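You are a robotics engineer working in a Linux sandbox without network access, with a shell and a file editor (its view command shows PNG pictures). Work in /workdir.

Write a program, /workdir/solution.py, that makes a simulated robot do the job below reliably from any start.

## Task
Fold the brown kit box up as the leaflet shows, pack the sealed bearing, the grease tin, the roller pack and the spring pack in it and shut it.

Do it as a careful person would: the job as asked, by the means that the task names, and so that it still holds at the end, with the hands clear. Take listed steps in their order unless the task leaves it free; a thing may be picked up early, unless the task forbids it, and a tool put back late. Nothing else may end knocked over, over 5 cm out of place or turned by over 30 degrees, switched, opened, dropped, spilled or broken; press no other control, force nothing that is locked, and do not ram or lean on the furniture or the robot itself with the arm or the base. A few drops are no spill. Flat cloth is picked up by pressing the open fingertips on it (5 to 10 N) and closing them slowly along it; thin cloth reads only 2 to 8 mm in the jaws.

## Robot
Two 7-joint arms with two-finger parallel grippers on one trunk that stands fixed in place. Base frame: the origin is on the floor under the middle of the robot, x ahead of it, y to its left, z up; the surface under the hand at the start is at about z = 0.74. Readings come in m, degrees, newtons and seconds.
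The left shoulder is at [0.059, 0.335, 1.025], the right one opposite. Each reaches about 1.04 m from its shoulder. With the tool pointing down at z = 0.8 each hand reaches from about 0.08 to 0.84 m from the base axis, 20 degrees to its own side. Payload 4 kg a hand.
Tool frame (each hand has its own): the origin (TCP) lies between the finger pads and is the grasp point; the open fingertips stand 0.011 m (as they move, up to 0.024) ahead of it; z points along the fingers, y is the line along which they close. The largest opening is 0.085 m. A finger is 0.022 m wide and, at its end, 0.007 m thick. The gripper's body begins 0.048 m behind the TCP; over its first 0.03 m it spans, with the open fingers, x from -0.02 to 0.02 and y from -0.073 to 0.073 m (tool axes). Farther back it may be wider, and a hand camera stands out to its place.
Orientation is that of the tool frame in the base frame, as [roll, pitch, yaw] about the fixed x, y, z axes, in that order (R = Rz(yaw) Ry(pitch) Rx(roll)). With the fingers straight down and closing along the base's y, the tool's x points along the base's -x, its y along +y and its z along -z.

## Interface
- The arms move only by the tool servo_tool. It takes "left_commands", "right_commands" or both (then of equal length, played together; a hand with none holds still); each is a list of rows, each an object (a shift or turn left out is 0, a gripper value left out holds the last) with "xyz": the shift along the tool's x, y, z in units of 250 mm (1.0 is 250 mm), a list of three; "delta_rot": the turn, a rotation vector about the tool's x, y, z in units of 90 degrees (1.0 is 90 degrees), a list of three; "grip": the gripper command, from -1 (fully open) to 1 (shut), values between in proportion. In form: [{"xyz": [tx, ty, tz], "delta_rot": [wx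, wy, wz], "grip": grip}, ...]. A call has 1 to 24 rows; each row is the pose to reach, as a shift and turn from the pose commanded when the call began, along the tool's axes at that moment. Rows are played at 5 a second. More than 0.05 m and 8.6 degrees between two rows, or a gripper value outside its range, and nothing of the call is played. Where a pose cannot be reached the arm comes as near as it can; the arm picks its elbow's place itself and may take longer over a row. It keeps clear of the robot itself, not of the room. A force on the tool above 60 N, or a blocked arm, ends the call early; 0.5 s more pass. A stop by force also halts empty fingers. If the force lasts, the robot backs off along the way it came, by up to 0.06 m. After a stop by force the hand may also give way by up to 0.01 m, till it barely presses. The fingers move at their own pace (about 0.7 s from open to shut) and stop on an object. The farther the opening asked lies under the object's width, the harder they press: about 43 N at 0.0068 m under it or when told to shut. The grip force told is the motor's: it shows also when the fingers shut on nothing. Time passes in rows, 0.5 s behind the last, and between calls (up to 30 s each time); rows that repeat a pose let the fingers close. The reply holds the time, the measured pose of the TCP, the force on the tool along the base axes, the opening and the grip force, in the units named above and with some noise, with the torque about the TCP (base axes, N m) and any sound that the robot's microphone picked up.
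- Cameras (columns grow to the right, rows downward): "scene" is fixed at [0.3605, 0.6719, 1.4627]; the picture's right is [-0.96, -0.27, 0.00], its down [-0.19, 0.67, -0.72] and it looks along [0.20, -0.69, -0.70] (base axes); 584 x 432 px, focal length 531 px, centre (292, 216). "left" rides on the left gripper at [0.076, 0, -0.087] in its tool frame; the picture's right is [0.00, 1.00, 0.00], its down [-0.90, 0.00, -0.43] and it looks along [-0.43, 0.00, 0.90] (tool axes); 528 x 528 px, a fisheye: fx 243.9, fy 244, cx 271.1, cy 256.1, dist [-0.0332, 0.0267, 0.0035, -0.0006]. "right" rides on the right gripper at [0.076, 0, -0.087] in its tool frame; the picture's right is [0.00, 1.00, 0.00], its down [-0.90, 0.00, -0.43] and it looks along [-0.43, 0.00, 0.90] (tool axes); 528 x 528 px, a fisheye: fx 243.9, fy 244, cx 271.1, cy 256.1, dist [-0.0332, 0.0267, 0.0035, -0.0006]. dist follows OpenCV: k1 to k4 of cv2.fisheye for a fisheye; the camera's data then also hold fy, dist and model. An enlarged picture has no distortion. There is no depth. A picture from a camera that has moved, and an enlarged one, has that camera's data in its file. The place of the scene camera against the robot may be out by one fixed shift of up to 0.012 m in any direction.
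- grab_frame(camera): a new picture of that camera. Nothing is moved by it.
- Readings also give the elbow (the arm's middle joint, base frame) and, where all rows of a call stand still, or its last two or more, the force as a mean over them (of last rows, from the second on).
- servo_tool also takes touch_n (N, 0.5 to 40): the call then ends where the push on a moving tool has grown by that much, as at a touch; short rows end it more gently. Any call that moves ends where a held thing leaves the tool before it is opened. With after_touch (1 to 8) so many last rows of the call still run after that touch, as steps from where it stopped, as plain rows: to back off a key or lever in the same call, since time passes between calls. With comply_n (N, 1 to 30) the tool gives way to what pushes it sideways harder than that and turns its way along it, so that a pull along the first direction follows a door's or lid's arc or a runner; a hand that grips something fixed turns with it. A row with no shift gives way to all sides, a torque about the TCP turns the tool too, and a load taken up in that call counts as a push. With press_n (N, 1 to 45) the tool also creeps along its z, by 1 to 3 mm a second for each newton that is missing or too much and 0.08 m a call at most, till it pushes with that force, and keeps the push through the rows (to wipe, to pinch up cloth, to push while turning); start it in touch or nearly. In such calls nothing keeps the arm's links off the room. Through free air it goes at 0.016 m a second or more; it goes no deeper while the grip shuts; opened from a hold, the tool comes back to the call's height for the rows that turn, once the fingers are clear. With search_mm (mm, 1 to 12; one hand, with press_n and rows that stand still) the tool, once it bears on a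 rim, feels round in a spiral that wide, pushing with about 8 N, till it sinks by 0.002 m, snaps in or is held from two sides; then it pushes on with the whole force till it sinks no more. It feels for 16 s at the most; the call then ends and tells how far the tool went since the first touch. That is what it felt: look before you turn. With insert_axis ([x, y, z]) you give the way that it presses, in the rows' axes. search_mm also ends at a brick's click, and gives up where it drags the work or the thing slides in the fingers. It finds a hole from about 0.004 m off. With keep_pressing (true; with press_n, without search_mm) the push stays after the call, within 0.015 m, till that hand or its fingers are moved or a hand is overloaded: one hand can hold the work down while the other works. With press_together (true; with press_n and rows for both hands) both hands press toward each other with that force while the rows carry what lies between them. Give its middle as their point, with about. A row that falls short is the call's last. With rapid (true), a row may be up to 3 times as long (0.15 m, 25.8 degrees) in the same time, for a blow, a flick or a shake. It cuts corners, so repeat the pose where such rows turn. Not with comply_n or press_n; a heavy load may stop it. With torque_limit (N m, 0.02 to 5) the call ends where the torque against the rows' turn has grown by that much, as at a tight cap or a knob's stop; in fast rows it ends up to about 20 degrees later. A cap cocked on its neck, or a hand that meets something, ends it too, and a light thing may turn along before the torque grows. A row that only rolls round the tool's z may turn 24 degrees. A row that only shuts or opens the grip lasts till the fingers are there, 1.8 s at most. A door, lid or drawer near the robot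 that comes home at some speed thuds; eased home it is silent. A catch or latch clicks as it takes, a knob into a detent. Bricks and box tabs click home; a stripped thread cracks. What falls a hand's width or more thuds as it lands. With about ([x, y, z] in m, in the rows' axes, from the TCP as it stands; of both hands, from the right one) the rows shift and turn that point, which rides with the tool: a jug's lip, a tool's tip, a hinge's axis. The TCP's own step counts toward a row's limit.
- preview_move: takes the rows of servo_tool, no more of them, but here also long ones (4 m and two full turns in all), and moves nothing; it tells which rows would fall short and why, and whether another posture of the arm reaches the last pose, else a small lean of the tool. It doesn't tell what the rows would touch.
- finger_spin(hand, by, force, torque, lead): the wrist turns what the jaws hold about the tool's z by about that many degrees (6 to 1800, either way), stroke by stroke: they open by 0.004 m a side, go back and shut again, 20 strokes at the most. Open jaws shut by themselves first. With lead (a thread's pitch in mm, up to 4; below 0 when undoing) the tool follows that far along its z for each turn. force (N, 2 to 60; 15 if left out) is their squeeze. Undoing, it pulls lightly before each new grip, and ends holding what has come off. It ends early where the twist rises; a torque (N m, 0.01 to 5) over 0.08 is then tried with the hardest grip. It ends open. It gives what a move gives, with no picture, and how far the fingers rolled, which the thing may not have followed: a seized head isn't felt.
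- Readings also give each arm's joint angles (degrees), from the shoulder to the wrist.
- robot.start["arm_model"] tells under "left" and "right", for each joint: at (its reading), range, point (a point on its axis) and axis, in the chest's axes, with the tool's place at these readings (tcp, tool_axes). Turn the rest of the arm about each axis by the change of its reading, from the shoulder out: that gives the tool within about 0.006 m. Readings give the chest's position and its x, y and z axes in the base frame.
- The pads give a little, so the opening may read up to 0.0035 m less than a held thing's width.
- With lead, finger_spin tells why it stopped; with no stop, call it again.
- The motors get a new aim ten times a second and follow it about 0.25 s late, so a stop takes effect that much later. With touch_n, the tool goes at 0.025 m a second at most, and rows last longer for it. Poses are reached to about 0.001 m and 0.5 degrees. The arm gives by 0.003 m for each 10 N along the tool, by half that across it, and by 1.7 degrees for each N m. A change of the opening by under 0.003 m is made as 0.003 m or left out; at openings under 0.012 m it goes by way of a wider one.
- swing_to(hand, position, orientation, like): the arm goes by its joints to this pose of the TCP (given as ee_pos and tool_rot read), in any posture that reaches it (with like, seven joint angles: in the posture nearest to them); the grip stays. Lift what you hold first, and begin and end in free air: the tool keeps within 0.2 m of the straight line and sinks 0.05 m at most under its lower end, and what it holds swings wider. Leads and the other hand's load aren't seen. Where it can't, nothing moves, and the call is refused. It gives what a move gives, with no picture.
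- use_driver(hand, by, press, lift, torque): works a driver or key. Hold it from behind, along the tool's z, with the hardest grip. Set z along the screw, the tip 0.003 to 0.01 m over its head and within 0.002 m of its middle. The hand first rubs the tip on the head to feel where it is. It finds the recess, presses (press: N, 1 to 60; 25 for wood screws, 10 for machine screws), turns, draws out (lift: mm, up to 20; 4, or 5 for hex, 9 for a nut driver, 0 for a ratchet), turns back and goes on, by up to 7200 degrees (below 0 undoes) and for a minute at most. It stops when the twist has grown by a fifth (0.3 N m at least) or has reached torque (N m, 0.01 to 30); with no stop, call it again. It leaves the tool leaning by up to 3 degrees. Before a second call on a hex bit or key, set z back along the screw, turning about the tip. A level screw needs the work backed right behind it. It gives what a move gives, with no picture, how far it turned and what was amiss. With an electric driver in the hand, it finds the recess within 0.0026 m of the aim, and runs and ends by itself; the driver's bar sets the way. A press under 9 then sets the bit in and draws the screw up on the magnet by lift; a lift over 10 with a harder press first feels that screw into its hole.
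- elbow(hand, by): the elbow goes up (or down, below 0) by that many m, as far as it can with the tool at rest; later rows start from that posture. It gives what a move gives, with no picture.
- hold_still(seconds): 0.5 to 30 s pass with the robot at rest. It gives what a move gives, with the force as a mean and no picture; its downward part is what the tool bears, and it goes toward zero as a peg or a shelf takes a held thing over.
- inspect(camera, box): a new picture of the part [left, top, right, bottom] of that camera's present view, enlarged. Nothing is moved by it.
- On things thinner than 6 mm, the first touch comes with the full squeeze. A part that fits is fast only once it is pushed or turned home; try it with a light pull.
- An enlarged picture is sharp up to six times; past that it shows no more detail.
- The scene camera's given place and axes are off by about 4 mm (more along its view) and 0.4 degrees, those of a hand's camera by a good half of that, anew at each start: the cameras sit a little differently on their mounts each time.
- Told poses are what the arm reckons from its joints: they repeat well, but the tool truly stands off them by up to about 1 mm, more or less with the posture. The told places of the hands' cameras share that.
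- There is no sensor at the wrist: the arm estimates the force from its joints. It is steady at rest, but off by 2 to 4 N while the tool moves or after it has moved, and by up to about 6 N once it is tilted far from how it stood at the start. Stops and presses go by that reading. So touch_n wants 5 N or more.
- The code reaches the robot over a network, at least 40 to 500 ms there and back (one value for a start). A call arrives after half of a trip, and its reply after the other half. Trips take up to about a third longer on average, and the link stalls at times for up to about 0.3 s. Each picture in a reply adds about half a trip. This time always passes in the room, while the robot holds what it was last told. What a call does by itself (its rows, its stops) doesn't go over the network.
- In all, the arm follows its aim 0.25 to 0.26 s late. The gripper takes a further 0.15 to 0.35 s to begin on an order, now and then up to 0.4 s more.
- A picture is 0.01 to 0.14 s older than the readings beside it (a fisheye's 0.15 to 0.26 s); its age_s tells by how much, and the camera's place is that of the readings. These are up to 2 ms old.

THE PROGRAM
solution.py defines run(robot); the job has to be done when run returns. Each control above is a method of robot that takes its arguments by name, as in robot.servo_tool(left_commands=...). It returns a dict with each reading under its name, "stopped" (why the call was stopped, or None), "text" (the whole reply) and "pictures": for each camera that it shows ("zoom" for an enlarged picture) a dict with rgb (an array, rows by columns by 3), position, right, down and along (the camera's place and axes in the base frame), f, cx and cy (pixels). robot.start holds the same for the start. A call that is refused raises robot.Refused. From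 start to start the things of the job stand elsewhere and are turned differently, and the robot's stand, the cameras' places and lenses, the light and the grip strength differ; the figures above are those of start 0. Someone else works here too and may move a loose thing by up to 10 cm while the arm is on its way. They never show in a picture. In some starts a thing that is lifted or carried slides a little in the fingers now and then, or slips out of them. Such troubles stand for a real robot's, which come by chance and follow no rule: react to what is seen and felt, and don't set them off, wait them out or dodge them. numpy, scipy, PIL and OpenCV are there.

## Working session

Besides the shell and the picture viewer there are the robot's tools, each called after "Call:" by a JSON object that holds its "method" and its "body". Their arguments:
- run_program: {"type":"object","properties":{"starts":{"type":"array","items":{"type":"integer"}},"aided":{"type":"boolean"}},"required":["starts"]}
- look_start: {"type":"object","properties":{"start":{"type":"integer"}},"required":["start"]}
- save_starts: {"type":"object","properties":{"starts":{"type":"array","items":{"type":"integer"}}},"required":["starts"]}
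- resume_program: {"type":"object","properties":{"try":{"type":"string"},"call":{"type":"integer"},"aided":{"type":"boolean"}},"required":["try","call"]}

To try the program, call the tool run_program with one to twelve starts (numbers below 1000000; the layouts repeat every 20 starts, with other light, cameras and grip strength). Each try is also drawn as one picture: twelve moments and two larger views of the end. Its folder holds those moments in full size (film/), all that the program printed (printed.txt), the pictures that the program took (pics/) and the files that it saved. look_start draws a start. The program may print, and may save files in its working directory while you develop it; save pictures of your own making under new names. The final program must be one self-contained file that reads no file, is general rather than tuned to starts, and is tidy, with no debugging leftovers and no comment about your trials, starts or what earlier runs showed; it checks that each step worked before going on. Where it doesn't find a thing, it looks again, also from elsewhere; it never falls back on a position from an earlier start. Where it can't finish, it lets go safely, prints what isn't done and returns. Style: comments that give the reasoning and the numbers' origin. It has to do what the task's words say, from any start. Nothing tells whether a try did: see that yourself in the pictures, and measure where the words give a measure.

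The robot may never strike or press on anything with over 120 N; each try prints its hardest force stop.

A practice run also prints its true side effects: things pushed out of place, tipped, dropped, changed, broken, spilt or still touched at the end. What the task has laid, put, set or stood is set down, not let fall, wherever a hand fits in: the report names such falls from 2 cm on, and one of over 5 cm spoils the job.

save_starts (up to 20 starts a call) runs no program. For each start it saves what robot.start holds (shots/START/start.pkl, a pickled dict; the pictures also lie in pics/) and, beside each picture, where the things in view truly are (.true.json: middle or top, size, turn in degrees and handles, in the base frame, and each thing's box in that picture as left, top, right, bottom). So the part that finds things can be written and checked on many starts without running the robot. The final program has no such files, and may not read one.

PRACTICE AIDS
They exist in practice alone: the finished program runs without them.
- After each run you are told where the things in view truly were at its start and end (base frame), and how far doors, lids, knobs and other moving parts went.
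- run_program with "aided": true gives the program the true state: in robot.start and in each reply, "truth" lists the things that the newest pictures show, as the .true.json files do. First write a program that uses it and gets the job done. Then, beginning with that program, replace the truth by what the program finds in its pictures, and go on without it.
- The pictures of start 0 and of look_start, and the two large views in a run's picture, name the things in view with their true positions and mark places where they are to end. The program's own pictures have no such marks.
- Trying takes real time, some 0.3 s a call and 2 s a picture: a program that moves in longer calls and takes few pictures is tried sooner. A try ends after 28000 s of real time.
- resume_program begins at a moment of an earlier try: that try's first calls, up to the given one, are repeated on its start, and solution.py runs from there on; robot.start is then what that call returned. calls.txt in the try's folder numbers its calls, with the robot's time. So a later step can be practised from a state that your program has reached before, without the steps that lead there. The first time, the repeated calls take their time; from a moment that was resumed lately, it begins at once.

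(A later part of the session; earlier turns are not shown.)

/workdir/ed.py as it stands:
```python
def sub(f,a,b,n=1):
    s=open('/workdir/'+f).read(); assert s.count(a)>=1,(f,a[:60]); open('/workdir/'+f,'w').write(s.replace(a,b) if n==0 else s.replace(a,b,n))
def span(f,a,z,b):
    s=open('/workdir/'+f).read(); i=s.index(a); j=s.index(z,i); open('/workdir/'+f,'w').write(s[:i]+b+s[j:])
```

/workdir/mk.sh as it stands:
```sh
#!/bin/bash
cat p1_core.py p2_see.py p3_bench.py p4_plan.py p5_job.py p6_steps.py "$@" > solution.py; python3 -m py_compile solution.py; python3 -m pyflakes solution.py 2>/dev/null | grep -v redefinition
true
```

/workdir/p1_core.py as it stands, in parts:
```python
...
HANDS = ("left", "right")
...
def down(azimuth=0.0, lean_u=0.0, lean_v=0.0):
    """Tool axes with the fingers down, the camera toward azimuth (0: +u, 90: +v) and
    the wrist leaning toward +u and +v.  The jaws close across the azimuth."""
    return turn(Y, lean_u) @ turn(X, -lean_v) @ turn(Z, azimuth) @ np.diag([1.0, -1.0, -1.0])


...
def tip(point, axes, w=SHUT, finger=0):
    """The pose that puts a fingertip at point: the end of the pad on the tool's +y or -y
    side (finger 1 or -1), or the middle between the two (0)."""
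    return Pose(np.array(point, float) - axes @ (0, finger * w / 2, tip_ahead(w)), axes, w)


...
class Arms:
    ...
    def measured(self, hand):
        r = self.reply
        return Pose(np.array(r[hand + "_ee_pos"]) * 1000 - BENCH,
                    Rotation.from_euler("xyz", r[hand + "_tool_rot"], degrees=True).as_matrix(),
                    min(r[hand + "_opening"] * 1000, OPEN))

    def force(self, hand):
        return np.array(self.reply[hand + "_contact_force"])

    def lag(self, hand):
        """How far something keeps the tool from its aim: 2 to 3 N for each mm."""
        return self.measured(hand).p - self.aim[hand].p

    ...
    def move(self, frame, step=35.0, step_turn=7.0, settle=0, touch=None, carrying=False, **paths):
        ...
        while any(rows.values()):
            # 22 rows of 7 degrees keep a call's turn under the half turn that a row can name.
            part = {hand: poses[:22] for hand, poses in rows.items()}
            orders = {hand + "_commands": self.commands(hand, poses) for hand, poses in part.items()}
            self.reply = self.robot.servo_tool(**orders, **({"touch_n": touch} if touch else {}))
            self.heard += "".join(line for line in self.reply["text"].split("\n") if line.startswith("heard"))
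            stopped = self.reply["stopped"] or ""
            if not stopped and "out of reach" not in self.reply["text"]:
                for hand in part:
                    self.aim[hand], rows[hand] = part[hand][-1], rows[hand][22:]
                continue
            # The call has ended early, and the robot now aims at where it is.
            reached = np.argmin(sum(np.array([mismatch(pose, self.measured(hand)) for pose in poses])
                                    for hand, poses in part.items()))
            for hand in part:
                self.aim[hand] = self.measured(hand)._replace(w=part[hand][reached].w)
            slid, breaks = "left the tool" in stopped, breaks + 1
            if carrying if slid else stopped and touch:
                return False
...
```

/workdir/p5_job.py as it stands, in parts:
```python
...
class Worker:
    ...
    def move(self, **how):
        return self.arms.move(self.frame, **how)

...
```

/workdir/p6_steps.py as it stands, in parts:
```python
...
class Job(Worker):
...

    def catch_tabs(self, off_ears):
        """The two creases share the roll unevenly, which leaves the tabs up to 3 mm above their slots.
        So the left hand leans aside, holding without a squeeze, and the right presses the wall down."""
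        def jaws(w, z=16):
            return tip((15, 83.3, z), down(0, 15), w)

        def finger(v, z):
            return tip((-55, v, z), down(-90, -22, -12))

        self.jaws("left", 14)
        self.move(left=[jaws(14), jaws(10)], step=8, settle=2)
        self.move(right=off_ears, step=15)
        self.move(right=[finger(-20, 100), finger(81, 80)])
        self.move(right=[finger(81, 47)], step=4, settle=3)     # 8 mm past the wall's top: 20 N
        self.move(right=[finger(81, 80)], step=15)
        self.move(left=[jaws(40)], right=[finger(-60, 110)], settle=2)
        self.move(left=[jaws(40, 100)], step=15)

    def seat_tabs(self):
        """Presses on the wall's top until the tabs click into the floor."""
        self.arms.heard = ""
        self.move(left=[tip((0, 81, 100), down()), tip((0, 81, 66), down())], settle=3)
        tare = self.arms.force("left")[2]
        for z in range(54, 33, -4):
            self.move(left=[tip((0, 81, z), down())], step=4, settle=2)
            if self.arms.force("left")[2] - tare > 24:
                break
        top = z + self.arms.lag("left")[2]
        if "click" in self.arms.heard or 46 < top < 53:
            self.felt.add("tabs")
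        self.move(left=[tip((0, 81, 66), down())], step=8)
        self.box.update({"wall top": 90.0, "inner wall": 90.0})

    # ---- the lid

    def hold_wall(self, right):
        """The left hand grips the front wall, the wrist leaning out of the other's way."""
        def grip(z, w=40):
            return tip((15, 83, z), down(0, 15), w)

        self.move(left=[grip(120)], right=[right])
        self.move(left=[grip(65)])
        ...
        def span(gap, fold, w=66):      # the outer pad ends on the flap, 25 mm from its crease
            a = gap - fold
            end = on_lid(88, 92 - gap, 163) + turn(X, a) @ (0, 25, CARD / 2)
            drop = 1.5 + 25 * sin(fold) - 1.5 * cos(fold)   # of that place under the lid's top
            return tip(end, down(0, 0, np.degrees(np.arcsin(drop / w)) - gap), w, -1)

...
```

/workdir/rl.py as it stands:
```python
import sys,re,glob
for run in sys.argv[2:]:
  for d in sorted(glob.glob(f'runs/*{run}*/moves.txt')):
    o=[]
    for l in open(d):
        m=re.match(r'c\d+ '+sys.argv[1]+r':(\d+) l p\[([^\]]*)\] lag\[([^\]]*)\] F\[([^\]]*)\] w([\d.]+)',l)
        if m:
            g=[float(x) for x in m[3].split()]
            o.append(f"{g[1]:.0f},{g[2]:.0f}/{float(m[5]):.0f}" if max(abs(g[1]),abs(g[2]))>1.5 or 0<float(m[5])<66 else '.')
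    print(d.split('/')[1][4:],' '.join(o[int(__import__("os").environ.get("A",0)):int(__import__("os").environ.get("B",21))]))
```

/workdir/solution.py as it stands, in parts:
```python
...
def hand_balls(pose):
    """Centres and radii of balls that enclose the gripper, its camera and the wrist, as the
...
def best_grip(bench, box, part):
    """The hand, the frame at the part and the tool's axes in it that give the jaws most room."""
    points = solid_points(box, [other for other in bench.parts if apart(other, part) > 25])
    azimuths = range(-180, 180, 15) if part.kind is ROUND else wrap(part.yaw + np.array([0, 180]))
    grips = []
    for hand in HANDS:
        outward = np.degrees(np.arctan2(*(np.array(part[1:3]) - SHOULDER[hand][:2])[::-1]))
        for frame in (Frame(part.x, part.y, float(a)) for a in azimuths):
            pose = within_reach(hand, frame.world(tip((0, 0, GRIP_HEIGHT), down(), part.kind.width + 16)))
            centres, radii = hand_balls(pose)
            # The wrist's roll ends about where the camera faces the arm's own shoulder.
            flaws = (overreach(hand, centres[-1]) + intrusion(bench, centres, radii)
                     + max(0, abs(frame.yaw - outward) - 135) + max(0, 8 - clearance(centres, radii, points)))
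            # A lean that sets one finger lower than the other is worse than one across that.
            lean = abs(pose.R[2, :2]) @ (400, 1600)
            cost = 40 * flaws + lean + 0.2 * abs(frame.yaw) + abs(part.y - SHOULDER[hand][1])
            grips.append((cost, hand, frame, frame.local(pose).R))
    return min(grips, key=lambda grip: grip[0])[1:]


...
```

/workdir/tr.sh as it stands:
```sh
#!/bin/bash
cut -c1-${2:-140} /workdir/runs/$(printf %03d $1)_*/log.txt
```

```bash
cd /workdir && ./tr.sh 82 110; grep "catch_tabs\|seat_tabs" runs/082*/moves.txt | cut -c1-200
```

```text
  T start (-0.9,-0.1,0.3)  l[ 2 -1  0] r[1 1 0]
#0 c6 t549 _resumed/look (517,135,-2) err(0.7,-0.5,-0.2) F=51/50 T=42/36 I=28/35 Fs=71/69 Ff=93/93 Ns=71/70 Nf
  T 0 (-0.7,0.5,0.2) F=50 T=36 I=35 Fs=81 l[ 1 -2 -1] r[0 0 3]
  T 1 (-0.7,0.5,0.2) F=50 T=36 I=35 Fs=89 l[ 1 -1 -1] r[0 0 2]
  T 2 (-0.7,0.5,0.2) F=50 T=36 I=35 Fs=92 l[ 1 -2 -1] r[0 0 6]
  T 0 (-0.7,1.5,0.2) F=50 T=36 I=35 Fs=92 l[ 1 -1  0] r[ 0 -1  6]
  T 1 (-0.7,1.5,0.2) F=51 T=36 I=35 Fs=92 l[1 0 0] r[ 0 -1  6]
  T 2 (-0.7,1.5,0.2) F=63 T=38 I=37 Fs=92 l[ 2 -1  1] r[ 0 -1  6]
  T 3 (-0.7,1.5,0.2) F=69 T=46 I=44 Fs=92 l[1 0 1] r[ 0 -1  6]
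  T 4 (-0.7,1.5,0.2) F=74 T=54 I=52 Fs=92 l[1 0 3] r[ 0 -1  6]
  T 5 (-0.7,1.5,0.2) F=76 T=61 I=58 Fs=92 l[ 2 -1  3] r[ 0 -1  6]
  T 6 (-0.7,1.5,0.2) F=78 T=50 I=76 Fs=92 l[-1 -1  9] r[ 0 -1  5]
  T 7 (-0.7,1.5,-0.3) F=82 T=35 I=98 Fs=92 l[-2 -8 14] r[ 0 -1  5]
  T 0 (-0.7,1.5,-0.3) F=72 T=47 I=73 Fs=92 l[ 2 -1  0] r[ 0 -1  6]
  T 1 (-0.7,1.5,-0.3) F=50 T=36 I=51 Fs=92 l[ 0 -1 -2] r[ 0 -1  6]
  T 2 (-0.7,1.5,-0.3) F=50 T=36 I=51 Fs=92 l[ 0 -2  0] r[ 0 -1  6]
  T 3 (-0.7,1.5,-0.3) F=47 T=35 I=50 Fs=92 l[-1  0  1] r[ 0 -1  6]
  T 4 (-0.7,1.5,-0.3) F=47 T=35 I=50 Fs=92 l[ 0 -3  0] r[ 0 -1  6]
  T 5 (-0.7,1.5,-0.3) F=47 T=35 I=50 Fs=92 l[-1 -1  0] r[ 0 -1  6]
  T 6 (-0.7,1.5,-0.3) F=47 T=35 I=50 Fs=92 l[ 0 -3  0] r[ 0 -1  6]
  T 0 (-0.7,1.5,-0.3) F=65 T=35 I=50 Fs=92 l[0 1 0] r[ 0 -1  6]
  T 1 (-0.7,1.5,0.2) F=90 T=35 I=50 Fs=92 l[ 0  1 -2] r[ 0 -1  6]
  T 0 (-0.7,0.5,-0.3) F=90 T=35 I=50 Fs=92 l[1 1 1] r[ 0 -1  6]
  T 0 (-0.7,0.5,0.2) F=89 T=35 I=50 Fs=92 l[0 1 0] r[ 0 -1  6]
  T 0 (-0.7,0.5,0.2) F=90 T=38 I=54 Fs=92 l[1 0 0] r[1 0 6]
  T 0 (-0.7,-0.5,-0.6) F=91 T=46 I=64 Fs=92 l[0 1 1] r[1 0 6]
  T 0 (-0.7,-0.5,-0.6) F=87 T=51 I=75 Fs=90 l[1 1 3] r[ 1 -1  4]
  T 0 (-0.7,-0.5,-0.6) F=88 T=58 I=89 Fs=89 l[1 1 4] r[1 0 4]
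  T 0 (-0.7,-0.5,-0.6) F=88 T=62 I=98 Fs=89 l[0 1 5] r[1 0 4]
  T 0 (-0.7,-0.5,-0.6) F=90 T=64 I=110 Fs=88 l[ 0 -2  3] r[ 1 -1  3]
  T 0 (-0.7,0.5,-0.6) F=90 T=64 I=111 Fs=88 l[ 0 -2  5] r[1 0 3]
  T 0 (-0.7,0.5,-0.6) F=88 T=55 I=100 Fs=88 l[ 0 -4  1] r[ 1 -1  3]
  T 0 (-0.7,1.5,-0.6) F=89 T=55 I=108 Fs=88 l[ 0 -2  1] r[1 0 3]
  T 0 (-0.7,0.5,-0.6) F=90 T=57 I=116 Fs=88 l[2 1 1] r[0 0 3]
  T 0 (-0.7,0.5,-0.6) F=90 T=57 I=117 Fs=88 l[ 0 -1  1] r[0 0 4]
  T 0 (-0.7,0.5,-0.6) F=90 T=57 I=113 Fs=88 l[1 0 0] r[0 0 3]
  T 0 (-0.7,1.5,-0.3) F=90 T=59 I=120 Fs=88 l[ 1 -2  0] r[0 0 3]
  T 0 (7.3,3.5,-3.9) F=89 T=54 I=110 Fs=90 l[-2  1  0] r[ 1 -1  4]
  T 1 (7.3,3.5,-3.9) F=90 T=56 I=121 Fs=90 l[ 0  2 -1] r[ 0 -1  4]
  T 0 (7.3,0.5,-3.6) F=90 T=59 I=120 Fs=90 l[ 0 -2  0] r[ 0 -1  3]
  T 1 (8.3,0.5,-3.5) F=90 T=59 I=120 Fs=90 l[ 1 -1  0] r[1 1 0]
  T 0 (9.3,0.5,-2.8) F=90 T=59 I=119 Fs=90 l[ 3 -1  0] r[-1 -1  7]
  T 0 (9.3,0.5,-2.5) F=90 T=59 I=119 Fs=90 l[ 1 -2 -1] r[2 1 2]
  T 0 (10.3,10.5,-1.7) F=50 T=34 I=69 Fs=69 l[ 2 -2  0] r[1 0 1]
#1 c104 t689 _resumed/look (528,144,-4) err(1.0,-1.2,0.0) F=49/50 T=88/34 I=-4/69 Fs=90/69 Ff=93/86 Fb=99/92 N
  T 0 (-1.0,1.2,-0.0) F=53 T=34 I=71 Fs=70 l[-2 -4 19] r[0 0 0]
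  T 0 (-0.0,1.2,-0.0) F=55 T=34 I=72 Fs=70 l[-4 -5 25] r[0 0 0]
  T 0 (-0.0,1.2,-0.0) F=56 T=34 I=73 Fs=71 l[-5 -6 30] r[0 0 0]
  T 0 (-0.0,1.2,-0.0) F=51 T=34 I=72 Fs=69 l[ 2 -1  0] r[0 0 0]
{'inner wall'}
#2 c117 t706 _resumed/look (528,144,-4) err(0.3,-0.7,-0.0) F=50/50 I=-8/72 Ff=93/93 Nf=95/93 
c84 catch_tabs:1445 l p[ 0 84 12] lag[ 0.1 -0.5 -0.3] F[ 2 -4 -1] w14.8 q[11,43,-4,100,4,38,-15] 
c85 catch_tabs:1446 l p[15 85 16] lag[-0.3  1.2 -0. ] F[-2  1  0] w15.1 q[9,53,-6,78,2,64,-11] 
c87 catch_tabs:1446 l p[15 86 16] lag[ 0.1  2.1 -0.1] F[ 0  2 -1] w12.1 q[9,53,-6,78,2,65,-11] 
c89 catch_tabs:1447 r p[  2 -82  45] lag[1.7 1.7 8. ] F[ 0 -1  3] w85.0 q[46,52,11,73,-11,55,-125] 
c91 catch_tabs:1447 r p[  2 -82  76] lag[1.6 1.5 6.4] F[1 1 0] w85.0 q[46,50,12,71,-10,59,-125] 
c93 catch_tabs:1448 r p[-54  82  87] lag[1.3 1.5 6.5] F[-1 -2  0] w0.0 q[72,48,23,80,-7,33,-144] 
c94 catch_tabs:1449 r p[-54  83  57] lag[1.3 1.9 9.8] F[-1 -1  7] w0.0 q[72,50,22,82,-8,28,-144] 
c96 catch_tabs:1450 r p[-54  82  87] lag[1.1 1.3 6.8] F[2 1 2] w0.0 q[72,48,22,80,-6,32,-145] 
c98 catch_tabs:1451 l p[15 83 16] lag[-0.3  0.1  0.5] F[ 2 -2  1] w40.0 q[8,53,-6,78,2,64,-11] r p[-54 -59 116] lag[1.3 1.2 6.2] F[1 0 0] w0.0 q[65,32,21,105,-6,21,-135] 
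c99 catch_tabs:1452 l p[ 16  84 101] lag[0.5 0.3 0.6] F[ 2 -2  0] w40.0 q[8,46,-6,74,2,74,-11] 
c105 seat_tabs:1457 l p[ 1 81 67] lag[ 1.2 -0.2  1.3] F[ 1 -3  4] w0.0 q[9,38,-5,96,4,46,-12] 
c106 seat_tabs:1460 l p[ 2 78 65] lag[ 2.1 -2.5 11.3] F[-2 -4 19] w0.0 q[9,38,-5,96,4,45,-12] 
c108 seat_tabs:1460 l p[ 3 76 64] lag[ 2.3 -4.4 14.2] F[-4 -5 25] w0.0 q[9,38,-5,96,4,45,-12] 
c110 seat_tabs:1460 l p[ 3 75 63] lag[ 2.3 -5.5 17.3] F[-5 -6 30] w0.0 q[9,38,-6,96,4,45,-12] 
c112 seat_tabs:1466 l p[ 0 81 65] lag[-0.1  0.1 -0.5] F[ 2 -1  0] w0.0 q[9,38,-5,96,5,46,-12] 
```

```bash
cd /workdir && grep " r p\|stop\|left the" runs/082*/moves.txt | sed -E 's/q\[[^]]*\]//g' | cut -c1-220 | head -14; grep -c "" runs/082*/calls.txt; grep -h "left the tool" runs/07[379]*/moves.txt | cut -d' ' -f2 | sort | uniq -c
```

```text
c4 view_from:1000 l p[-30 120 215] lag[0.2 0.2 0.2] F[ 3 -2  0] w85.0  r p[-131 -150  215] lag[-0.5  0.4  0.4] F[1 0 0] w85.0  
c7 bend_front:1391 l p[  0 165 134] lag[ 0.3  0.4 -0.6] F[ 1 -1 -1] w0.0  r p[  0 -84 110] lag[0.1 0.4 0.3] F[1 1 0] w85.0  
c8 bend_front:1392 r p[  0 -85  62] lag[ 0.3 -1.   0.1] F[ 1  0 -1] w85.0  
c9 bend_front:1393 r p[  1 -83  47] lag[0.7 0.6 3. ] F[0 0 3] w85.0  
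c11 bend_front:1393 r p[  1 -84  40] lag[0.5 0.2 2.5] F[0 0 2] w77.6  
c13 bend_front:1393 r p[  1 -83  38] lag[1.  0.8 4.4] F[0 0 6] w73.3  
c89 catch_tabs:1447 r p[  2 -82  45] lag[1.7 1.7 8. ] F[ 0 -1  3] w85.0  
c91 catch_tabs:1447 r p[  2 -82  76] lag[1.6 1.5 6.4] F[1 1 0] w85.0  
c93 catch_tabs:1448 r p[-54  82  87] lag[1.3 1.5 6.5] F[-1 -2  0] w0.0  
c94 catch_tabs:1449 r p[-54  83  57] lag[1.3 1.9 9.8] F[-1 -1  7] w0.0  
c96 catch_tabs:1450 r p[-54  82  87] lag[1.1 1.3 6.8] F[2 1 2] w0.0  
c98 catch_tabs:1451 l p[15 83 16] lag[-0.3  0.1  0.5] F[ 2 -2  1] w40.0  r p[-54 -59 116] lag[1.3 1.2 6.2] F[1 0 0] w0.0  
c102 view_from:1000 l p[-30 120 178] lag[-0.2 -0.3  0.1] F[ 0 -1  0] w85.0  r p[-129 -149  183] lag[0.8 1.  5.6] F[0 0 0] w85.0  
c115 view_from:1000 l p[-30 120 175] lag[ 0.1 -0.3  0.4] F[ 0 -1  2] w85.0  r p[-130 -150  174] lag[-0.  -0.4 -0.5] F[-1 -1  0] w85.0  
356
      1 carry:1152
      2 carry:1153
```

```bash
cd /workdir && python3 - <<'E'
import re,glob,collections,numpy as np
C=collections.defaultdict(list)
for f in glob.glob('runs/07[379]*/moves.txt'):
    prev=None
    for l in open(f):
        n=l.split()[1].split(':')[0]
        if n=='view_from':
            if prev:
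                for h,g in re.findall(r' ([lr]) p\[[^\]]*\] lag\[([^\]]*)\]',l):
                    g=np.array(g.split(),float); C[prev,h].append(g)
            prev=None
        elif n not in('rise','stand_aside','hands_off','let_go'): prev=n
for k,v in sorted(C.items()):
    v=np.array(v); m=np.linalg.norm(v,axis=1)
    if (m>2.2).any(): print(k,len(v),(m>2.2).sum(),v[m>2.2].mean(0).round(1),m.max().round(1))
E
```

```text
('carry', 'r') 113 1 [-1.2  1.2 -1.5] 2.3
('fold_ear', 'l') 84 1 [ 1.7 -0.3 10. ] 10.1
('fold_ear', 'r') 84 1 [ 1.1 -0.1 10. ] 10.1
('roll_front', 'r') 22 13 [0.7 0.7 4. ] 8.0
```

```bash
cd /workdir; python3 - <<'E'
from ed import *
sub('p1_core.py','''            for hand in part:
                self.aim[hand] = self.measured(hand)._replace(w=part[hand][reached].w)
''','''            for hand in HANDS:
                if stopped and hand not in rows:    # so does a hand that only holds; it has to press again
                    rows[hand] = part[hand] = [self.aim[hand]] * max(map(len, rows.values()))
                if hand in rows:
                    self.aim[hand] = self.measured(hand)._replace(w=part[hand][reached].w)
''')
sub('p6_steps.py','''        def jaws(w, z=16):
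            return tip((15, 83.3, z), down(0, 15), w)

        def finger(v, z):
            return tip((-55, v, z), down(-90, -22, -12))
''','''        def jaws(w, z=16):
            return tip((0, 83.3, z), down(0, 20), w)

        def finger(v, z):
            return tip((-55, v, z), down(-90, -24, -12))
''')
E
./mk.sh && python3 - <<'E'
from solution import *
def gap(a,b):
    (a,ra),(b,rb)=hand_balls(a),hand_balls(b); return (np.linalg.norm(a[:,None]-b,axis=2)-ra[:,None]-rb).min()
for ul,ll in ((0,20),(-3,20),(-4,22)):
  L=tip((ul,83,16),down(0,ll),10)
  for u in (-55,-60):
    print(ul,ll,u,[(lu,lv,round(gap(L._replace(w=10),tip((u,81,45),down(-90,lu,lv)))),round(gap(L._replace(w=40),tip((u,81,80),down(-90,lu,lv))))) for lu,lv in ((-20,-12),(-24,-12),(-24,-18),(-28,-12))])
E
python3 mkres.py 079_start106 16 'self.look()
_ct=Job.catch_tabs
def ct(s,*a): _TRACE.extend(["front wall","wall top","inner wall","far side"]); _show("pinched"); _ct(s,*a)
Job.catch_tabs=ct
self.roll_front()
self.look(*front)
self.seat_tabs(); _log(self.felt)
self.look(*front)'
```

```text
0 20 -55 [(-20, -12, 14, 18), (-24, -12, 21, 25), (-24, -18, 24, 27), (-28, -12, 27, 30)]
0 20 -60 [(-20, -12, 19, 23), (-24, -12, 25, 29), (-24, -18, 28, 31), (-28, -12, 32, 35)]
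-3 20 -55 [(-20, -12, 11, 16), (-24, -12, 18, 22), (-24, -18, 21, 24), (-28, -12, 25, 27)]
-3 20 -60 [(-20, -12, 16, 20), (-24, -12, 22, 26), (-24, -18, 26, 28), (-28, -12, 29, 32)]
-4 22 -55 [(-20, -12, 15, 19), (-24, -12, 21, 26), (-24, -18, 25, 28), (-28, -12, 28, 31)]
-4 22 -60 [(-20, -12, 19, 24), (-24, -12, 26, 30), (-24, -18, 29, 32), (-28, -12, 33, 36)]
resume at call 236
```

Call:
{"method": "resume_program", "body": {"try": "078_start106", "call": 239, "aided": true}}

```text
start 106: the program ran to its end; ended at 660 s after 66 calls; force stops 0; side effects: none; picture: runs/083_start106/film.png
truly, at the start (base frame, m): brown kit box middle [0.527, 0.156, 0.741], turned 164.0 degrees; sealed bearing middle [0.448, 0.379, 0.749], turned 118.0 degrees; brown kit box inside top [0.526, 0.154, 0.743], turned 164.0 degrees; grease tin middle [0.733, 0.276, 0.75], turned -156.0 degrees; roller pack middle [0.476, -0.294, 0.751], turned 5.0 degrees; spring pack middle [0.422, -0.21, 0.751], turned -53.0 degrees; brown kit box inner wall middle [0.573, 0.316, 0.741], turned to 0.0 degrees (shut 90.0, open 0.0); brown kit box wall top middle [0.565, 0.289, 0.741], turned to -0.0 degrees (shut 90.0, open 0.0); brown kit box front wall middle [0.557, 0.263, 0.741], turned to -0.0 degrees (shut 90.0, open 0.0); brown kit box left front ear middle [0.66, 0.235, 0.741], turned to -0.0 degrees (shut 90.0, open 0.0); brown kit box right front ear middle [0.456, 0.293, 0.741], turned to -0.0 degrees (shut 90.0, open 0.0); brown kit box left side middle [0.629, 0.126, 0.741], turned to 0.0 degrees (shut 90.0, open 0.0); brown kit box right side middle [0.425, 0.185, 0.741], turned to 0.0 degrees (shut 90.0, open 0.0); brown kit box lid flap middle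 [0.439, -0.151, 0.741], turned to 0.0 degrees (shut 90.0, open 0.0); brown kit box lid middle [0.467, -0.053, 0.741], turned to 0.0 degrees (shut 90.0, open 0.0); brown kit box right lid wing middle [0.374, -0.03, 0.741], turned to 0.0 degrees (shut 90.0, open 0.0)
truly, at the end (base frame, m): brown kit box middle [0.516, 0.139, 0.742], turned 178.0 degrees; sealed bearing middle [0.448, 0.379, 0.749], turned 118.0 degrees; brown kit box inside top [0.516, 0.138, 0.743], turned 178.0 degrees; grease tin middle [0.733, 0.276, 0.75], turned -156.0 degrees; roller pack middle [0.476, -0.294, 0.751], turned 5.0 degrees; spring pack middle [0.567, -0.29, 0.751], turned -48.0 degrees; brown kit box inner wall middle [0.52, 0.236, 0.796], turned to 71.4 degrees (shut 90.0, open 0.0); brown kit box right front ear middle [0.457, 0.223, 0.774], turned to 92.9 degrees (shut 90.0, open 0.0); brown kit box front wall middle [0.52, 0.242, 0.76], turned to 49.9 degrees (shut 90.0, open 0.0); brown kit box right back ear middle [0.448, 0.05, 0.773], turned to 72.1 degrees (shut 90.0, open 0.0); brown kit box left front ear middle [0.582, 0.219, 0.775], turned to 93.1 degrees (shut 90.0, open 0.0); brown kit box right lid wing middle [0.413, -0.078, 0.742], turned to 0.1 degrees (shut 90.0, open 0.0); brown kit box right side middle [0.427, 0.142, 0.765], turned to 70.2 degrees (shut 90.0, open 0.0); brown kit box back wall middle [0.513, 0.028, 0.742], turned to -0.0 degrees (shut 90.0, open 0.0); brown kit box left side middle [0.607, 0.136, 0.765], turned to 69.3 degrees (shut 90.0, open 0.0); brown kit box lid middle [0.509, -0.078, 0.741], turned to 0.0 degrees (shut 90.0, open 0.0)
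truly, parts that move: brown kit box inner wall turns from 90 (shut) to 0 (open) degrees: 0 at the start, 0 to 120.4 on the way, 71.4 at the end; brown kit box wall top turns from 90 (shut) to 0 (open) degrees: -0 at the start, -0 to 66.1 on the way, 33.2 at the end; brown kit box front wall turns from 90 (shut) to 0 (open) degrees: -0 at the start, -0 to 90.6 on the way, 49.9 at the end; brown kit box left front ear turns from 90 (shut) to 0 (open) degrees: -0 at the start, -0 to 100.2 on the way, 93.1 at the end; brown kit box right front ear turns from 90 (shut) to 0 (open) degrees: -0 at the start, -0 to 98.8 on the way, 92.9 at the end; brown kit box left side turns from 90 (shut) to 0 (open) degrees: 0 at the start, 0 to 92.1 on the way, 69.3 at the end; brown kit box right side turns from 90 (shut) to 0 (open) degrees: 0 at the start, 0 to 92 on the way, 70.2 at the end; brown kit box lid flap turns from 90 (shut) to 0 (open) degrees: 0 at the start, 0 to 0 on the way, 0 at the end
The box is folded, packed and shut.
```

```bash
cd /workdir && ./tr.sh 83 110; grep "catch_tabs\|seat_tabs" runs/083*/moves.txt | sed -E 's/q\[[^]]*\]//g' | cut -c1-200
```

```text
  T start (-0.9,-0.1,0.3)  l[ 2 -1  0] r[1 1 0]
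#0 c6 t549 _resumed/look (517,135,-2) err(0.6,-0.2,-0.2) F=51/50 T=42/36 I=28/35 Fs=71/69 Ff=93/93 Ns=71/70 Nf
  T pinched (0.4,1.2,-0.6) F=90 T=60 I=120 Fs=92 l[ 1 -3 -4] r[ 0 -1  7]
  T 0 (0.4,1.2,-0.6) F=90 T=56 I=116 Fs=92 l[ 1 -3  0] r[1 0 7]
  T 1 (0.4,1.2,-0.6) F=90 T=57 I=120 Fs=92 l[ 0 -1  0] r[1 0 7]
  T 0 (0.4,1.2,-0.6) F=90 T=57 I=120 Fs=92 l[ 1 -2  0] r[ 1 -1  6]
  T 1 (0.4,0.2,-0.6) F=90 T=57 I=120 Fs=92 l[ 1 -2  1] r[0 0 0]
  T 0 (1.4,1.2,-0.6) F=90 T=66 I=112 Fs=88 l[3 1 0] r[-3 -4 15]
  T 0 (0.4,0.2,-0.6) F=90 T=65 I=113 Fs=88 l[ 1 -3  0] r[ 0 -1  0]
   moved brown kit box [0.517, 0.135, 0.742] -> [0.519, 0.155, 0.812] tilt 9
  T 0 (2.4,20.2,-0.6) F=87 T=37 I=93 Fs=85 l[ 1  0 -2] r[0 0 3]
   moved brown kit box [0.519, 0.155, 0.812] -> [0.516, 0.139, 0.742] tilt 0
#1 c53 t642 _resumed/look (517,138,-2) err(0.9,-0.9,0.1) F=49/50 T=88/32 I=-5/71 Fs=90/69 Ff=93/87 Fb=99/90 Ns
  T 0 (-0.9,0.9,-0.1) F=54 T=33 I=72 Fs=70 l[-3 -5 21] r[ 1  0 -1]
  T 0 (-0.9,0.9,-0.1) F=56 T=33 I=73 Fs=70 l[-5 -6 27] r[ 1  0 -1]
  T 0 (-0.9,0.9,-0.1) F=57 T=33 I=74 Fs=72 l[-6 -8 32] r[ 1  0 -1]
  T 0 (-0.9,0.9,-0.1) F=51 T=33 I=73 Fs=69 l[ 0 -1  2] r[ 1  0 -1]
{'inner wall'}
#2 c66 t658 _resumed/look (517,139,-2) err(1.4,-0.5,0.0) F=50/50 I=3/71 Ff=93/93 Nf=95/93 
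c33 catch_tabs:1448 l p[ 1 83 12] lag[ 0.7 -0.7 -0.4] F[ 1 -5  0] w14.8  
c34 catch_tabs:1449 l p[ 1 83 16] lag[ 0.4 -0.4 -0.3] F[ 1 -3  0] w14.8  
c36 catch_tabs:1449 l p[ 0 83 16] lag[0.5 0.2 0.1] F[ 0 -1  0] w10.8  
c38 catch_tabs:1450 r p[  0 -84  40] lag[ 0.1 -0.1  3.3] F[ 1 -1  6] w85.0  
c40 catch_tabs:1450 r p[  0 -84  70] lag[-0.1 -0.   0.3] F[0 0 0] w84.8  
c42 catch_tabs:1451 r p[-55  81  79] lag[-0.2 -0.1 -0.5] F[1 0 1] w0.0  
c43 catch_tabs:1452 r p[-55  82  56] lag[0.2 1.3 9. ] F[-3 -4 15] w0.0  
c45 catch_tabs:1453 r p[-55  81  80] lag[-0.2  0.   0.3] F[ 0 -1  0] w0.0  
c47 catch_tabs:1454 l p[ 1 83 16] lag[ 0.6 -0.3 -0.1] F[ 2 -3  1] w39.6  r p[-56 -60 110] lag[-0.6 -0.2  0.1] F[1 0 1] w0.0  
c48 catch_tabs:1455 l p[  0  84 101] lag[0.3 0.6 0.2] F[ 1  0 -2] w43.6  
c54 seat_tabs:1460 l p[ 1 80 67] lag[ 0.7 -0.6  1.1] F[ 0 -2  4] w0.0  
c55 seat_tabs:1463 l p[ 2 78 65] lag[ 1.7 -3.2 10.7] F[-3 -5 21] w0.0  
c57 seat_tabs:1463 l p[ 2 77 64] lag[ 1.8 -4.3 14. ] F[-5 -6 27] w0.0  
c59 seat_tabs:1463 l p[ 2 75 63] lag[ 2.  -5.7 17. ] F[-6 -8 32] w0.0  
c61 seat_tabs:1469 l p[ 1 80 66] lag[ 0.6 -0.6 -0.4] F[ 0 -1  2] w0.0  
```

```bash
cd /workdir && python3 - <<'E'
from ed import *
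span('p6_steps.py','    def catch_tabs(self, off_ears):','    # ---- the lid','''    def catch_tabs(self, off_ears):
        """The two creases share the roll unevenly, which leaves the tabs up to 3 mm above their slots.
        So the left hand leans aside, holding without a squeeze, and the right presses the wall down."""
        def jaws(w, z=16):
            return tip((0, 83.3, z), down(0, 20), w)

        axes = down(-90, -24, -12)
        self.jaws("left", 14)
        self.move(left=[jaws(14), jaws(10)], step=8, settle=2)
        self.move(right=off_ears, step=15)
        self.move(right=[tip((-55, -20, 100), axes)])
        self.press_wall("right", -55, axes, 34)
        self.move(left=[jaws(60)], right=[tip((-55, -60, 110), axes)], settle=2)
        self.move(left=[jaws(60, 100)], step=15)

    def press_wall(self, hand, u, axes, force):
        """Presses on the front wall's top, and returns the height at which that has stopped the finger."""
        self.move(**{hand: [tip((u, 81, z), axes) for z in (100, 68)]}, settle=3)
        tare = self.arms.force(hand)[2]
        for z in range(54, 25, -4):
            self.move(**{hand: [tip((u, 81, z), axes)]}, step=4, settle=2)
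            if self.arms.force(hand)[2] - tare > force:
                break
        height = z + self.arms.lag(hand)[2]
        self.move(**{hand: [tip((u, 81, 75), axes)]}, step=8)
        return height

    def seat_tabs(self):
        """The tabs click into the floor, and the wall is then 52 mm high, less what the finger sinks in."""
        self.arms.heard = ""
        if 46 < self.press_wall("left", 0, down(), 24) < 53 or "click" in self.arms.heard:
            self.felt.add("tabs")
        self.box.update({"wall top": 90.0, "inner wall": 90.0})

''')
E
python3 mkres.py 079_start106 16 'self.look()
_ct=Job.catch_tabs
def ct(s,*a): _TRACE.extend(["front wall","wall top","inner wall","far side"]); _show("pinched"); _ct(s,*a)
Job.catch_tabs=ct
self.roll_front()
self.look(*front)
self.seat_tabs(); _log(self.felt)
self.look(*front)'
```

```text
resume at call 236
```

Call:
{"method": "resume_program", "body": {"try": "078_start106", "call": 239, "aided": true}}

```text
start 106: the program ran to its end; ended at 686 s after 85 calls; force stops 0; side effects: none; picture: runs/084_start106/film.png
truly, at the start (base frame, m): brown kit box middle [0.527, 0.156, 0.741], turned 164.0 degrees; sealed bearing middle [0.448, 0.379, 0.749], turned 118.0 degrees; brown kit box inside top [0.526, 0.154, 0.743], turned 164.0 degrees; grease tin middle [0.733, 0.276, 0.75], turned -156.0 degrees; roller pack middle [0.476, -0.294, 0.751], turned 5.0 degrees; spring pack middle [0.422, -0.21, 0.751], turned -53.0 degrees; brown kit box inner wall middle [0.573, 0.316, 0.741], turned to 0.0 degrees (shut 90.0, open 0.0); brown kit box wall top middle [0.565, 0.289, 0.741], turned to -0.0 degrees (shut 90.0, open 0.0); brown kit box front wall middle [0.557, 0.263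, 0.741], turned to -0.0 degrees (shut 90.0, open 0.0); brown kit box left front ear middle [0.66, 0.235, 0.741], turned to -0.0 degrees (shut 90.0, open 0.0); brown kit box right front ear middle [0.456, 0.293, 0.741], turned to -0.0 degrees (shut 90.0, open 0.0); brown kit box left side middle [0.629, 0.126, 0.741], turned to 0.0 degrees (shut 90.0, open 0.0); brown kit box right side middle [0.425, 0.185, 0.741], turned to 0.0 degrees (shut 90.0, open 0.0); brown kit box lid flap middle [0.439, -0.151, 0.741], turned to 0.0 degrees (shut 90.0, open 0.0); brown kit box lid middle [0.467, -0.053, 0.741], turned to 0.0 degrees (shut 90.0, open 0.0); brown kit box right lid wing middle [0.374, -0.03, 0.741], turned to 0.0 degrees (shut 90.0, open 0.0)
truly, at the end (base frame, m): brown kit box middle [0.516, 0.135, 0.742], turned 177.0 degrees; sealed bearing middle [0.448, 0.379, 0.749], turned 118.0 degrees; brown kit box inside top [0.515, 0.133, 0.743], turned 177.0 degrees; grease tin middle [0.733, 0.276, 0.75], turned -156.0 degrees; roller pack middle [0.476, -0.294, 0.751], turned 5.0 degrees; spring pack middle [0.567, -0.29, 0.751], turned -48.0 degrees; brown kit box wall top middle [0.52, 0.218, 0.791], turned to 86.0 degrees (shut 90.0, open 0.0); brown kit box right front ear middle [0.467, 0.221, 0.766], turned to 89.6 degrees (shut 90.0, open 0.0); brown kit box front wall middle [0.52, 0.222, 0.766], turned to 89.4 degrees (shut 90.0, open 0.0); brown kit box inner wall middle [0.52, 0.215, 0.767], turned to 93.1 degrees (shut 90.0, open 0.0); brown kit box right back ear middle [0.457, 0.055, 0.766], turned to 90.5 degrees (shut 90.0, open 0.0); brown kit box right lid wing middle [0.409, -0.081, 0.742], turned to 0.1 degrees (shut 90.0, open 0.0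); brown kit box right side middle [0.434, 0.139, 0.766], turned to 89.1 degrees (shut 90.0, open 0.0); brown kit box left side middle [0.597, 0.131, 0.766], turned to 89.1 degrees (shut 90.0, open 0.0); brown kit box back wall middle [0.51, 0.024, 0.742], turned to -0.0 degrees (shut 90.0, open 0.0); brown kit box lid middle [0.505, -0.082, 0.741], turned to 0.0 degrees (shut 90.0, open 0.0)
truly, parts that move: brown kit box inner wall turns from 90 (shut) to 0 (open) degrees: 0 at the start, 0 to 119.7 on the way, 93.1 at the end; brown kit box wall top turns from 90 (shut) to 0 (open) degrees: -0 at the start, -0 to 86 on the way, 86 at the end; brown kit box front wall turns from 90 (shut) to 0 (open) degrees: -0 at the start, -0 to 90.5 on the way, 89.4 at the end; brown kit box left front ear turns from 90 (shut) to 0 (open) degrees: -0 at the start, -0 to 93 on the way, 89.6 at the end; brown kit box right front ear turns from 90 (shut) to 0 (open) degrees: -0 at the start, -0 to 92.8 on the way, 89.6 at the end; brown kit box left side turns from 90 (shut) to 0 (open) degrees: 0 at the start, 0 to 91 on the way, 89.1 at the end; brown kit box right side turns from 90 (shut) to 0 (open) degrees: 0 at the start, 0 to 90.8 on the way, 89.1 at the end; brown kit box lid flap turns from 90 (shut) to 0 (open) degrees: 0 at the start, 0 to 0 on the way, 0 at the end
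The box is folded, packed and shut.
```

```bash
cd /workdir && ./tr.sh 84 110; grep "press_wall" runs/084*/moves.txt | sed -E 's/q\[[^]]*\]//g' | cut -c1-200
```

```text
  T start (-0.9,-0.1,0.3)  l[ 2 -1  0] r[1 1 0]
#0 c6 t549 _resumed/look (517,135,-2) err(0.6,-0.2,-0.2) F=51/50 T=42/36 I=28/35 Fs=71/69 Ff=93/93 Ns=71/70 Nf
  T pinched (-0.6,1.2,-0.3) F=90 T=61 I=119 Fs=91 l[ 0 -1  1] r[ 1 -1  5]
  T 0 (-0.6,1.2,0.2) F=90 T=59 I=114 Fs=91 l[ 1 -5  0] r[ 1 -1  5]
  T 1 (-0.6,1.2,0.2) F=90 T=60 I=120 Fs=91 l[3 1 1] r[ 1 -1  5]
  T 0 (-0.6,-0.8,0.2) F=90 T=60 I=119 Fs=91 l[ 2 -1  0] r[ 0 -1  4]
  T 1 (-0.6,-0.8,0.2) F=90 T=60 I=119 Fs=91 l[2 0 0] r[ 0 -1  0]
  T 0 (-0.6,0.2,-0.6) F=90 T=61 I=119 Fs=91 l[ 2 -1  0] r[ 1 -1  5]
  T 0 (-0.6,0.2,-0.6) F=90 T=61 I=118 Fs=91 l[2 0 0] r[-1 -3  8]
  T 0 (-0.6,0.2,-0.6) F=90 T=62 I=118 Fs=90 l[3 1 0] r[-3 -4 14]
  T 0 (-0.6,0.2,-0.6) F=90 T=63 I=116 Fs=90 l[4 1 0] r[-3 -6 19]
  T 0 (-0.6,0.2,-0.6) F=90 T=71 I=109 Fs=88 l[4 1 0] r[-4 -7 24]
    press_wall:1459 heard: click, click
  T 0 (-0.6,0.2,-0.6) F=90 T=80 I=100 Fs=89 l[4 2 0] r[-5 -9 28]
  T 0 (-0.6,1.2,-0.9) F=90 T=81 I=100 Fs=89 l[5 2 0] r[ -7 -11  33]
  T 0 (-0.6,1.2,-0.9) F=90 T=83 I=97 Fs=89 l[5 3 0] r[ -8 -11  37]
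  T 0 (-1.6,0.2,-0.6) F=90 T=85 I=96 Fs=89 l[ 1 -2  1] r[0 1 0]
  T 0 (-1.6,0.2,-0.6) F=90 T=83 I=96 Fs=89 l[ 1 -1  2] r[1 2 2]
#1 c68 t663 _resumed/look (516,134,-3) err(0.6,-1.1,0.4) F=90/90 T=88/83 I=92/96 Fs=90/89 Fb=99/91 Ns=90/89 
  T 0 (-0.6,1.1,-0.4) F=90 T=83 I=96 Fs=89 l[0 0 1] r[ 0 -1  0]
  T 0 (-0.6,1.1,-0.4) F=90 T=83 I=96 Fs=89 l[-1 -1  5] r[0 0 0]
  T 0 (-0.6,1.1,-0.4) F=90 T=83 I=96 Fs=89 l[-1 -1 10] r[0 0 0]
  T 0 (-0.6,1.1,-0.4) F=90 T=83 I=96 Fs=89 l[-2 -2 18] r[ 0 -1  0]
  T 0 (0.4,1.1,-0.4) F=90 T=86 I=94 Fs=89 l[-5 -2 26] r[0 0 0]
  T 0 (0.4,1.1,-0.4) F=89 T=86 I=93 Fs=89 l[ 0  0 -1] r[0 0 0]
{'tabs', 'inner wall'}
#2 c85 t685 _resumed/look (516,134,-3) err(-0.1,-1.1,0.3) F=89/89 I=90/93 
c43 press_wall:1456 r p[-55  81  68] lag[ 0.2 -0.3 -0.3] F[ 1 -1  1] w0.0  
c44 press_wall:1459 r p[-55  81  57] lag[0.  0.2 3.4] F[ 1 -1  5] w0.0  
c46 press_wall:1459 r p[-55  82  57] lag[-0.   0.6  7.1] F[-1 -3  8] w0.0  
c48 press_wall:1459 r p[-55  83  57] lag[ 0.3  1.4 10.6] F[-3 -4 14] w0.0  
c50 press_wall:1459 r p[-54  83  57] lag[ 0.4  1.8 14.4] F[-3 -6 19] w0.0  
c52 press_wall:1459 r p[-55  83  56] lag[ 0.2  2.1 17.4] F[-4 -7 24] w0.0  
c54 press_wall:1459 r p[-54  83  55] lag[ 0.6  1.9 20.4] F[-5 -9 28] w0.0   heard: click, click
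c56 press_wall:1459 r p[-54  84  55] lag[ 0.8  2.3 24.3] F[ -7 -11  33] w0.0  
c58 press_wall:1459 r p[-54  85  54] lag[ 0.9  3.  28. ] F[ -8 -11  37] w0.0  
c60 press_wall:1463 r p[-55  80  75] lag[ 0.3 -0.5 -0.1] F[0 1 0] w0.0  
c69 press_wall:1456 l p[ 0 81 68] lag[ 0.4  0.2 -0.1] F[0 0 1] w0.0  
c70 press_wall:1459 l p[ 1 81 54] lag[ 0.8  0.2 -0.3] F[0 0 1] w0.0  
c72 press_wall:1459 l p[ 1 81 52] lag[ 0.9 -0.2  2.5] F[-1 -1  5] w0.0  
c74 press_wall:1459 l p[ 1 81 52] lag[ 0.9 -0.2  6.4] F[-1 -1 10] w0.0  
c76 press_wall:1459 l p[ 1 80 52] lag[ 1.  -0.9 10. ] F[-2 -2 18] w0.0  
c78 press_wall:1459 l p[ 1 80 52] lag[ 1.1 -1.2 13.7] F[-5 -2 26] w0.0  
c80 press_wall:1463 l p[ 0 81 75] lag[ 0.1  0.  -0.3] F[ 0  0 -1] w0.0  
```

```bash
cd /workdir; python3 - <<'E'
from ed import *
sub('p6_steps.py','for z in range(54, 25, -4):','for z in range(54, 17, -4):     # stretched across, the right arm gives 0.8 mm for a newton')
sub('p6_steps.py','self.press_wall("left", 0, down(), 24)','self.press_wall("left", 0, down(), 28)')
sub('p6_steps.py','self.press_wall("right", -55, axes, 34)','self.press_wall("right", -55, axes, 35)')
E
python3 mkres.py 079_start107 16 'self.box.update({"wall top":42.0,"inner wall":60.0})
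self.look(*front)
self.roll_front()
self.look(*front)
self.seat_tabs(); _log(self.felt)
self.look(*front)'
```

```text
resume at call 237
```

Call:
{"method": "resume_program", "body": {"try": "078_start107", "call": 368, "aided": true}}

```text
start 107: the program ran to its end; ended at 905 s after 67 calls; force stops 0; side effects: none; picture: runs/085_start107/film.png
truly, at the start (base frame, m): brown kit box middle [0.458, 0.094, 0.741], turned 153.0 degrees; sealed bearing middle [0.368, 0.309, 0.749], turned 176.0 degrees; brown kit box inside top [0.458, 0.092, 0.743], turned 153.0 degrees; grease tin middle [0.668, 0.3, 0.75], turned 169.0 degrees; roller pack middle [0.361, -0.284, 0.751], turned 72.0 degrees; spring pack middle [0.516, -0.277, 0.751], turned -130.0 degrees; brown kit box left back ear middle [0.503, -0.053, 0.741], turned to 0.0 degrees (shut 90.0, open 0.0); brown kit box wall top middle [0.521, 0.218, 0.741], turned to -0.0 degrees (shut 90.0, open 0.0); brown kit box left lid wing middle [0.445, -0.146, 0.741], turned to 0.0 degrees (shut 90.0, open 0.0); brown kit box front wall middle [0.508, 0.193, 0.741], turned to -0.0 degrees (shut 90.0, open 0.0); brown kit box inner wall middle [0.533, 0.243, 0.741], turned to 0.0 degrees (shut 90.0, open 0.0); brown kit box right front ear middle [0.414, 0.242, 0.741], turned to -0.0 degrees (shut 90.0, open 0.0); brown kit box left front ear middle [0.603, 0.147, 0.741], turned to -0.0 degrees (shut 90.0, open 0.0); brown kit box back wall middle [0.408, -0.005, 0.741], turned to -0.0 degrees (shut 90.0, open 0.0); brown kit box left side middle [0.553, 0.046, 0.741], turned to -0.0 degrees (shut 90.0, open 0.0); brown kit box lid middle [0.361, -0.1, 0.741], turned to -0.0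 degrees (shut 90.0, open 0.0)
truly, at the end (base frame, m): brown kit box middle [0.47, 0.185, 0.742], turned -178.0 degrees; sealed bearing middle [0.595, 0.368, 0.749], turned 176.0 degrees; brown kit box inside top [0.47, 0.183, 0.743], turned -178.0 degrees; grease tin middle [0.668, 0.3, 0.75], turned 169.0 degrees; roller pack middle [0.361, -0.284, 0.751], turned 72.0 degrees; spring pack middle [0.516, -0.277, 0.751], turned -130.0 degrees; brown kit box wall top middle [0.467, 0.269, 0.79], turned to 93.7 degrees (shut 90.0, open 0.0); brown kit box right front ear middle [0.415, 0.267, 0.766], turned to 89.6 degrees (shut 90.0, open 0.0); brown kit box front wall middle [0.467, 0.272, 0.766], turned to 89.4 degrees (shut 90.0, open 0.0); brown kit box inner wall middle [0.467, 0.265, 0.766], turned to 85.4 degrees (shut 90.0, open 0.0); brown kit box right back ear middle [0.418, 0.095, 0.766], turned to 78.3 degrees (shut 90.0, open 0.0); brown kit box right lid wing middle [0.38, -0.038, 0.742], turned to 0.0 degrees (shut 90.0, open 0.0); brown kit box right side middle [0.388, 0.183, 0.766], turned to 89.8 degrees (shut 90.0, open 0.0); brown kit box left side middle [0.551, 0.188, 0.766], turned to 89.8 degrees (shut 90.0, open 0.0); brown kit box back wall middle [0.473, 0.074, 0.742], turned to -0.2 degrees (shut 90.0, open 0.0); brown kit box lid middle [0.476, -0.032, 0.741], turned to 0.1 degrees (shut 90.0, open 0.0)
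truly, parts that move: brown kit box left back ear turns from 90 (shut) to 0 (open) degrees: 0 at the start, 0 to 170.9 on the way, 82.7 at the end; brown kit box wall top turns from 90 (shut) to 0 (open) degrees: -0 at the start, -0 to 98.2 on the way, 93.7 at the end; brown kit box left lid wing turns from 90 (shut) to 0 (open) degrees: 0 at the start, 0 to 0 on the way, 0 at the end; brown kit box front wall turns from 90 (shut) to 0 (open) degrees: -0 at the start, -0 to 97.5 on the way, 89.4 at the end; brown kit box inner wall turns from 90 (shut) to 0 (open) degrees: 0 at the start, 0 to 112.2 on the way, 85.4 at the end; brown kit box right front ear turns from 90 (shut) to 0 (open) degrees: -0 at the start, -1.4 to 171.2 on the way, 89.6 at the end; brown kit box left front ear turns from 90 (shut) to 0 (open) degrees: -0 at the start, -0 to 172 on the way, 89.6 at the end; brown kit box back wall turns from 90 (shut) to 0 (open) degrees: -0 at the start, -1.6 to 2.9 on the way, -0.2 at the end
The box is folded, packed and shut.
```

```bash
cd /workdir && ./tr.sh 85 150; grep "press_wall" runs/085*/moves.txt | sed -E 's/q\[[^]]*\]//g' | cut -c1-200 | tail -14;  B=60 python3 rl.py roll 085_
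```

```text
  T start (-1.1,9.1,0.1)  l[ 0 -1  2] r[2 1 1]
#0 c6 t785 _resumed/look (470,185,3) err(0.9,0.5,-0.1) F=49/48 T=42/46 I=64/61 Fs=72/71 Ff=92/88 Ns=72/72 Nf=99/88 Nb=94/81 
    press_wall:1459 heard: click, click
#1 c56 t888 _resumed/look (470,185,2) err(-0.2,0.3,-0.1) F=91/89 T=88/94 I=99/86 Fs=90/90 Ns=90/90 
{'inner wall', 'tabs'}
#2 c67 t904 _resumed/look (470,185,2) err(0.1,0.4,-0.2) F=91/89 I=90/85 
c43 press_wall:1459 r p[-55  82  54] lag[-0.5  1.1 11.4] F[-2 -4 16] w0.0  
c44 press_wall:1459 r p[-55  83  53] lag[-0.3  1.8 15.2] F[-4 -5 22] w0.0  
c45 press_wall:1459 r p[-55  84  53] lag[-0.2  2.2 18.6] F[-4 -6 26] w0.0  
c46 press_wall:1459 r p[-55  84  52] lag[-0.1  2.4 21.9] F[-5 -7 31] w0.0  
c47 press_wall:1459 r p[-55  85  52] lag[ 0.1  3.2 25.7] F[-6 -9 35] w0.0  
c48 press_wall:1459 r p[-54  86  52] lag[ 0.2  4.3 29.3] F[ -7 -10  40] w0.0  
c50 press_wall:1463 r p[-55  82  74] lag[-0.2  0.5 -1. ] F[2 0 0] w0.0  
c57 press_wall:1456 l p[ 0 81 68] lag[-0.   0.1 -0.2] F[ 0 -2  2] w0.0  
c58 press_wall:1459 l p[ 0 81 54] lag[ 0.1 -0.1 -0.2] F[ 1 -1  2] w0.0  
c59 press_wall:1459 l p[ 1 81 52] lag[ 0.4 -0.2  1.7] F[-1 -1  6] w0.0  
c60 press_wall:1459 l p[ 1 81 51] lag[ 0.4 -0.2  5.4] F[-3 -1 15] w0.0  
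c61 press_wall:1459 l p[ 1 80 51] lag[ 0.6 -0.8  9.4] F[-5 -1 24] w0.0  
c62 press_wall:1459 l p[ 1 80 51] lag[ 0.6 -0.8 13.3] F[-6 -1 31] w0.0  
c63 press_wall:1463 l p[ 0 82 75] lag[0.2 0.6 0.2] F[ 0 -1  0] w0.0  
start107 . 1,0/65 1,1/55 1,0/47 1,0/44 1,-0/39 1,1/34 0,1/27 1,1/20 0,1/12 -2,2/12 -0,0/36
```

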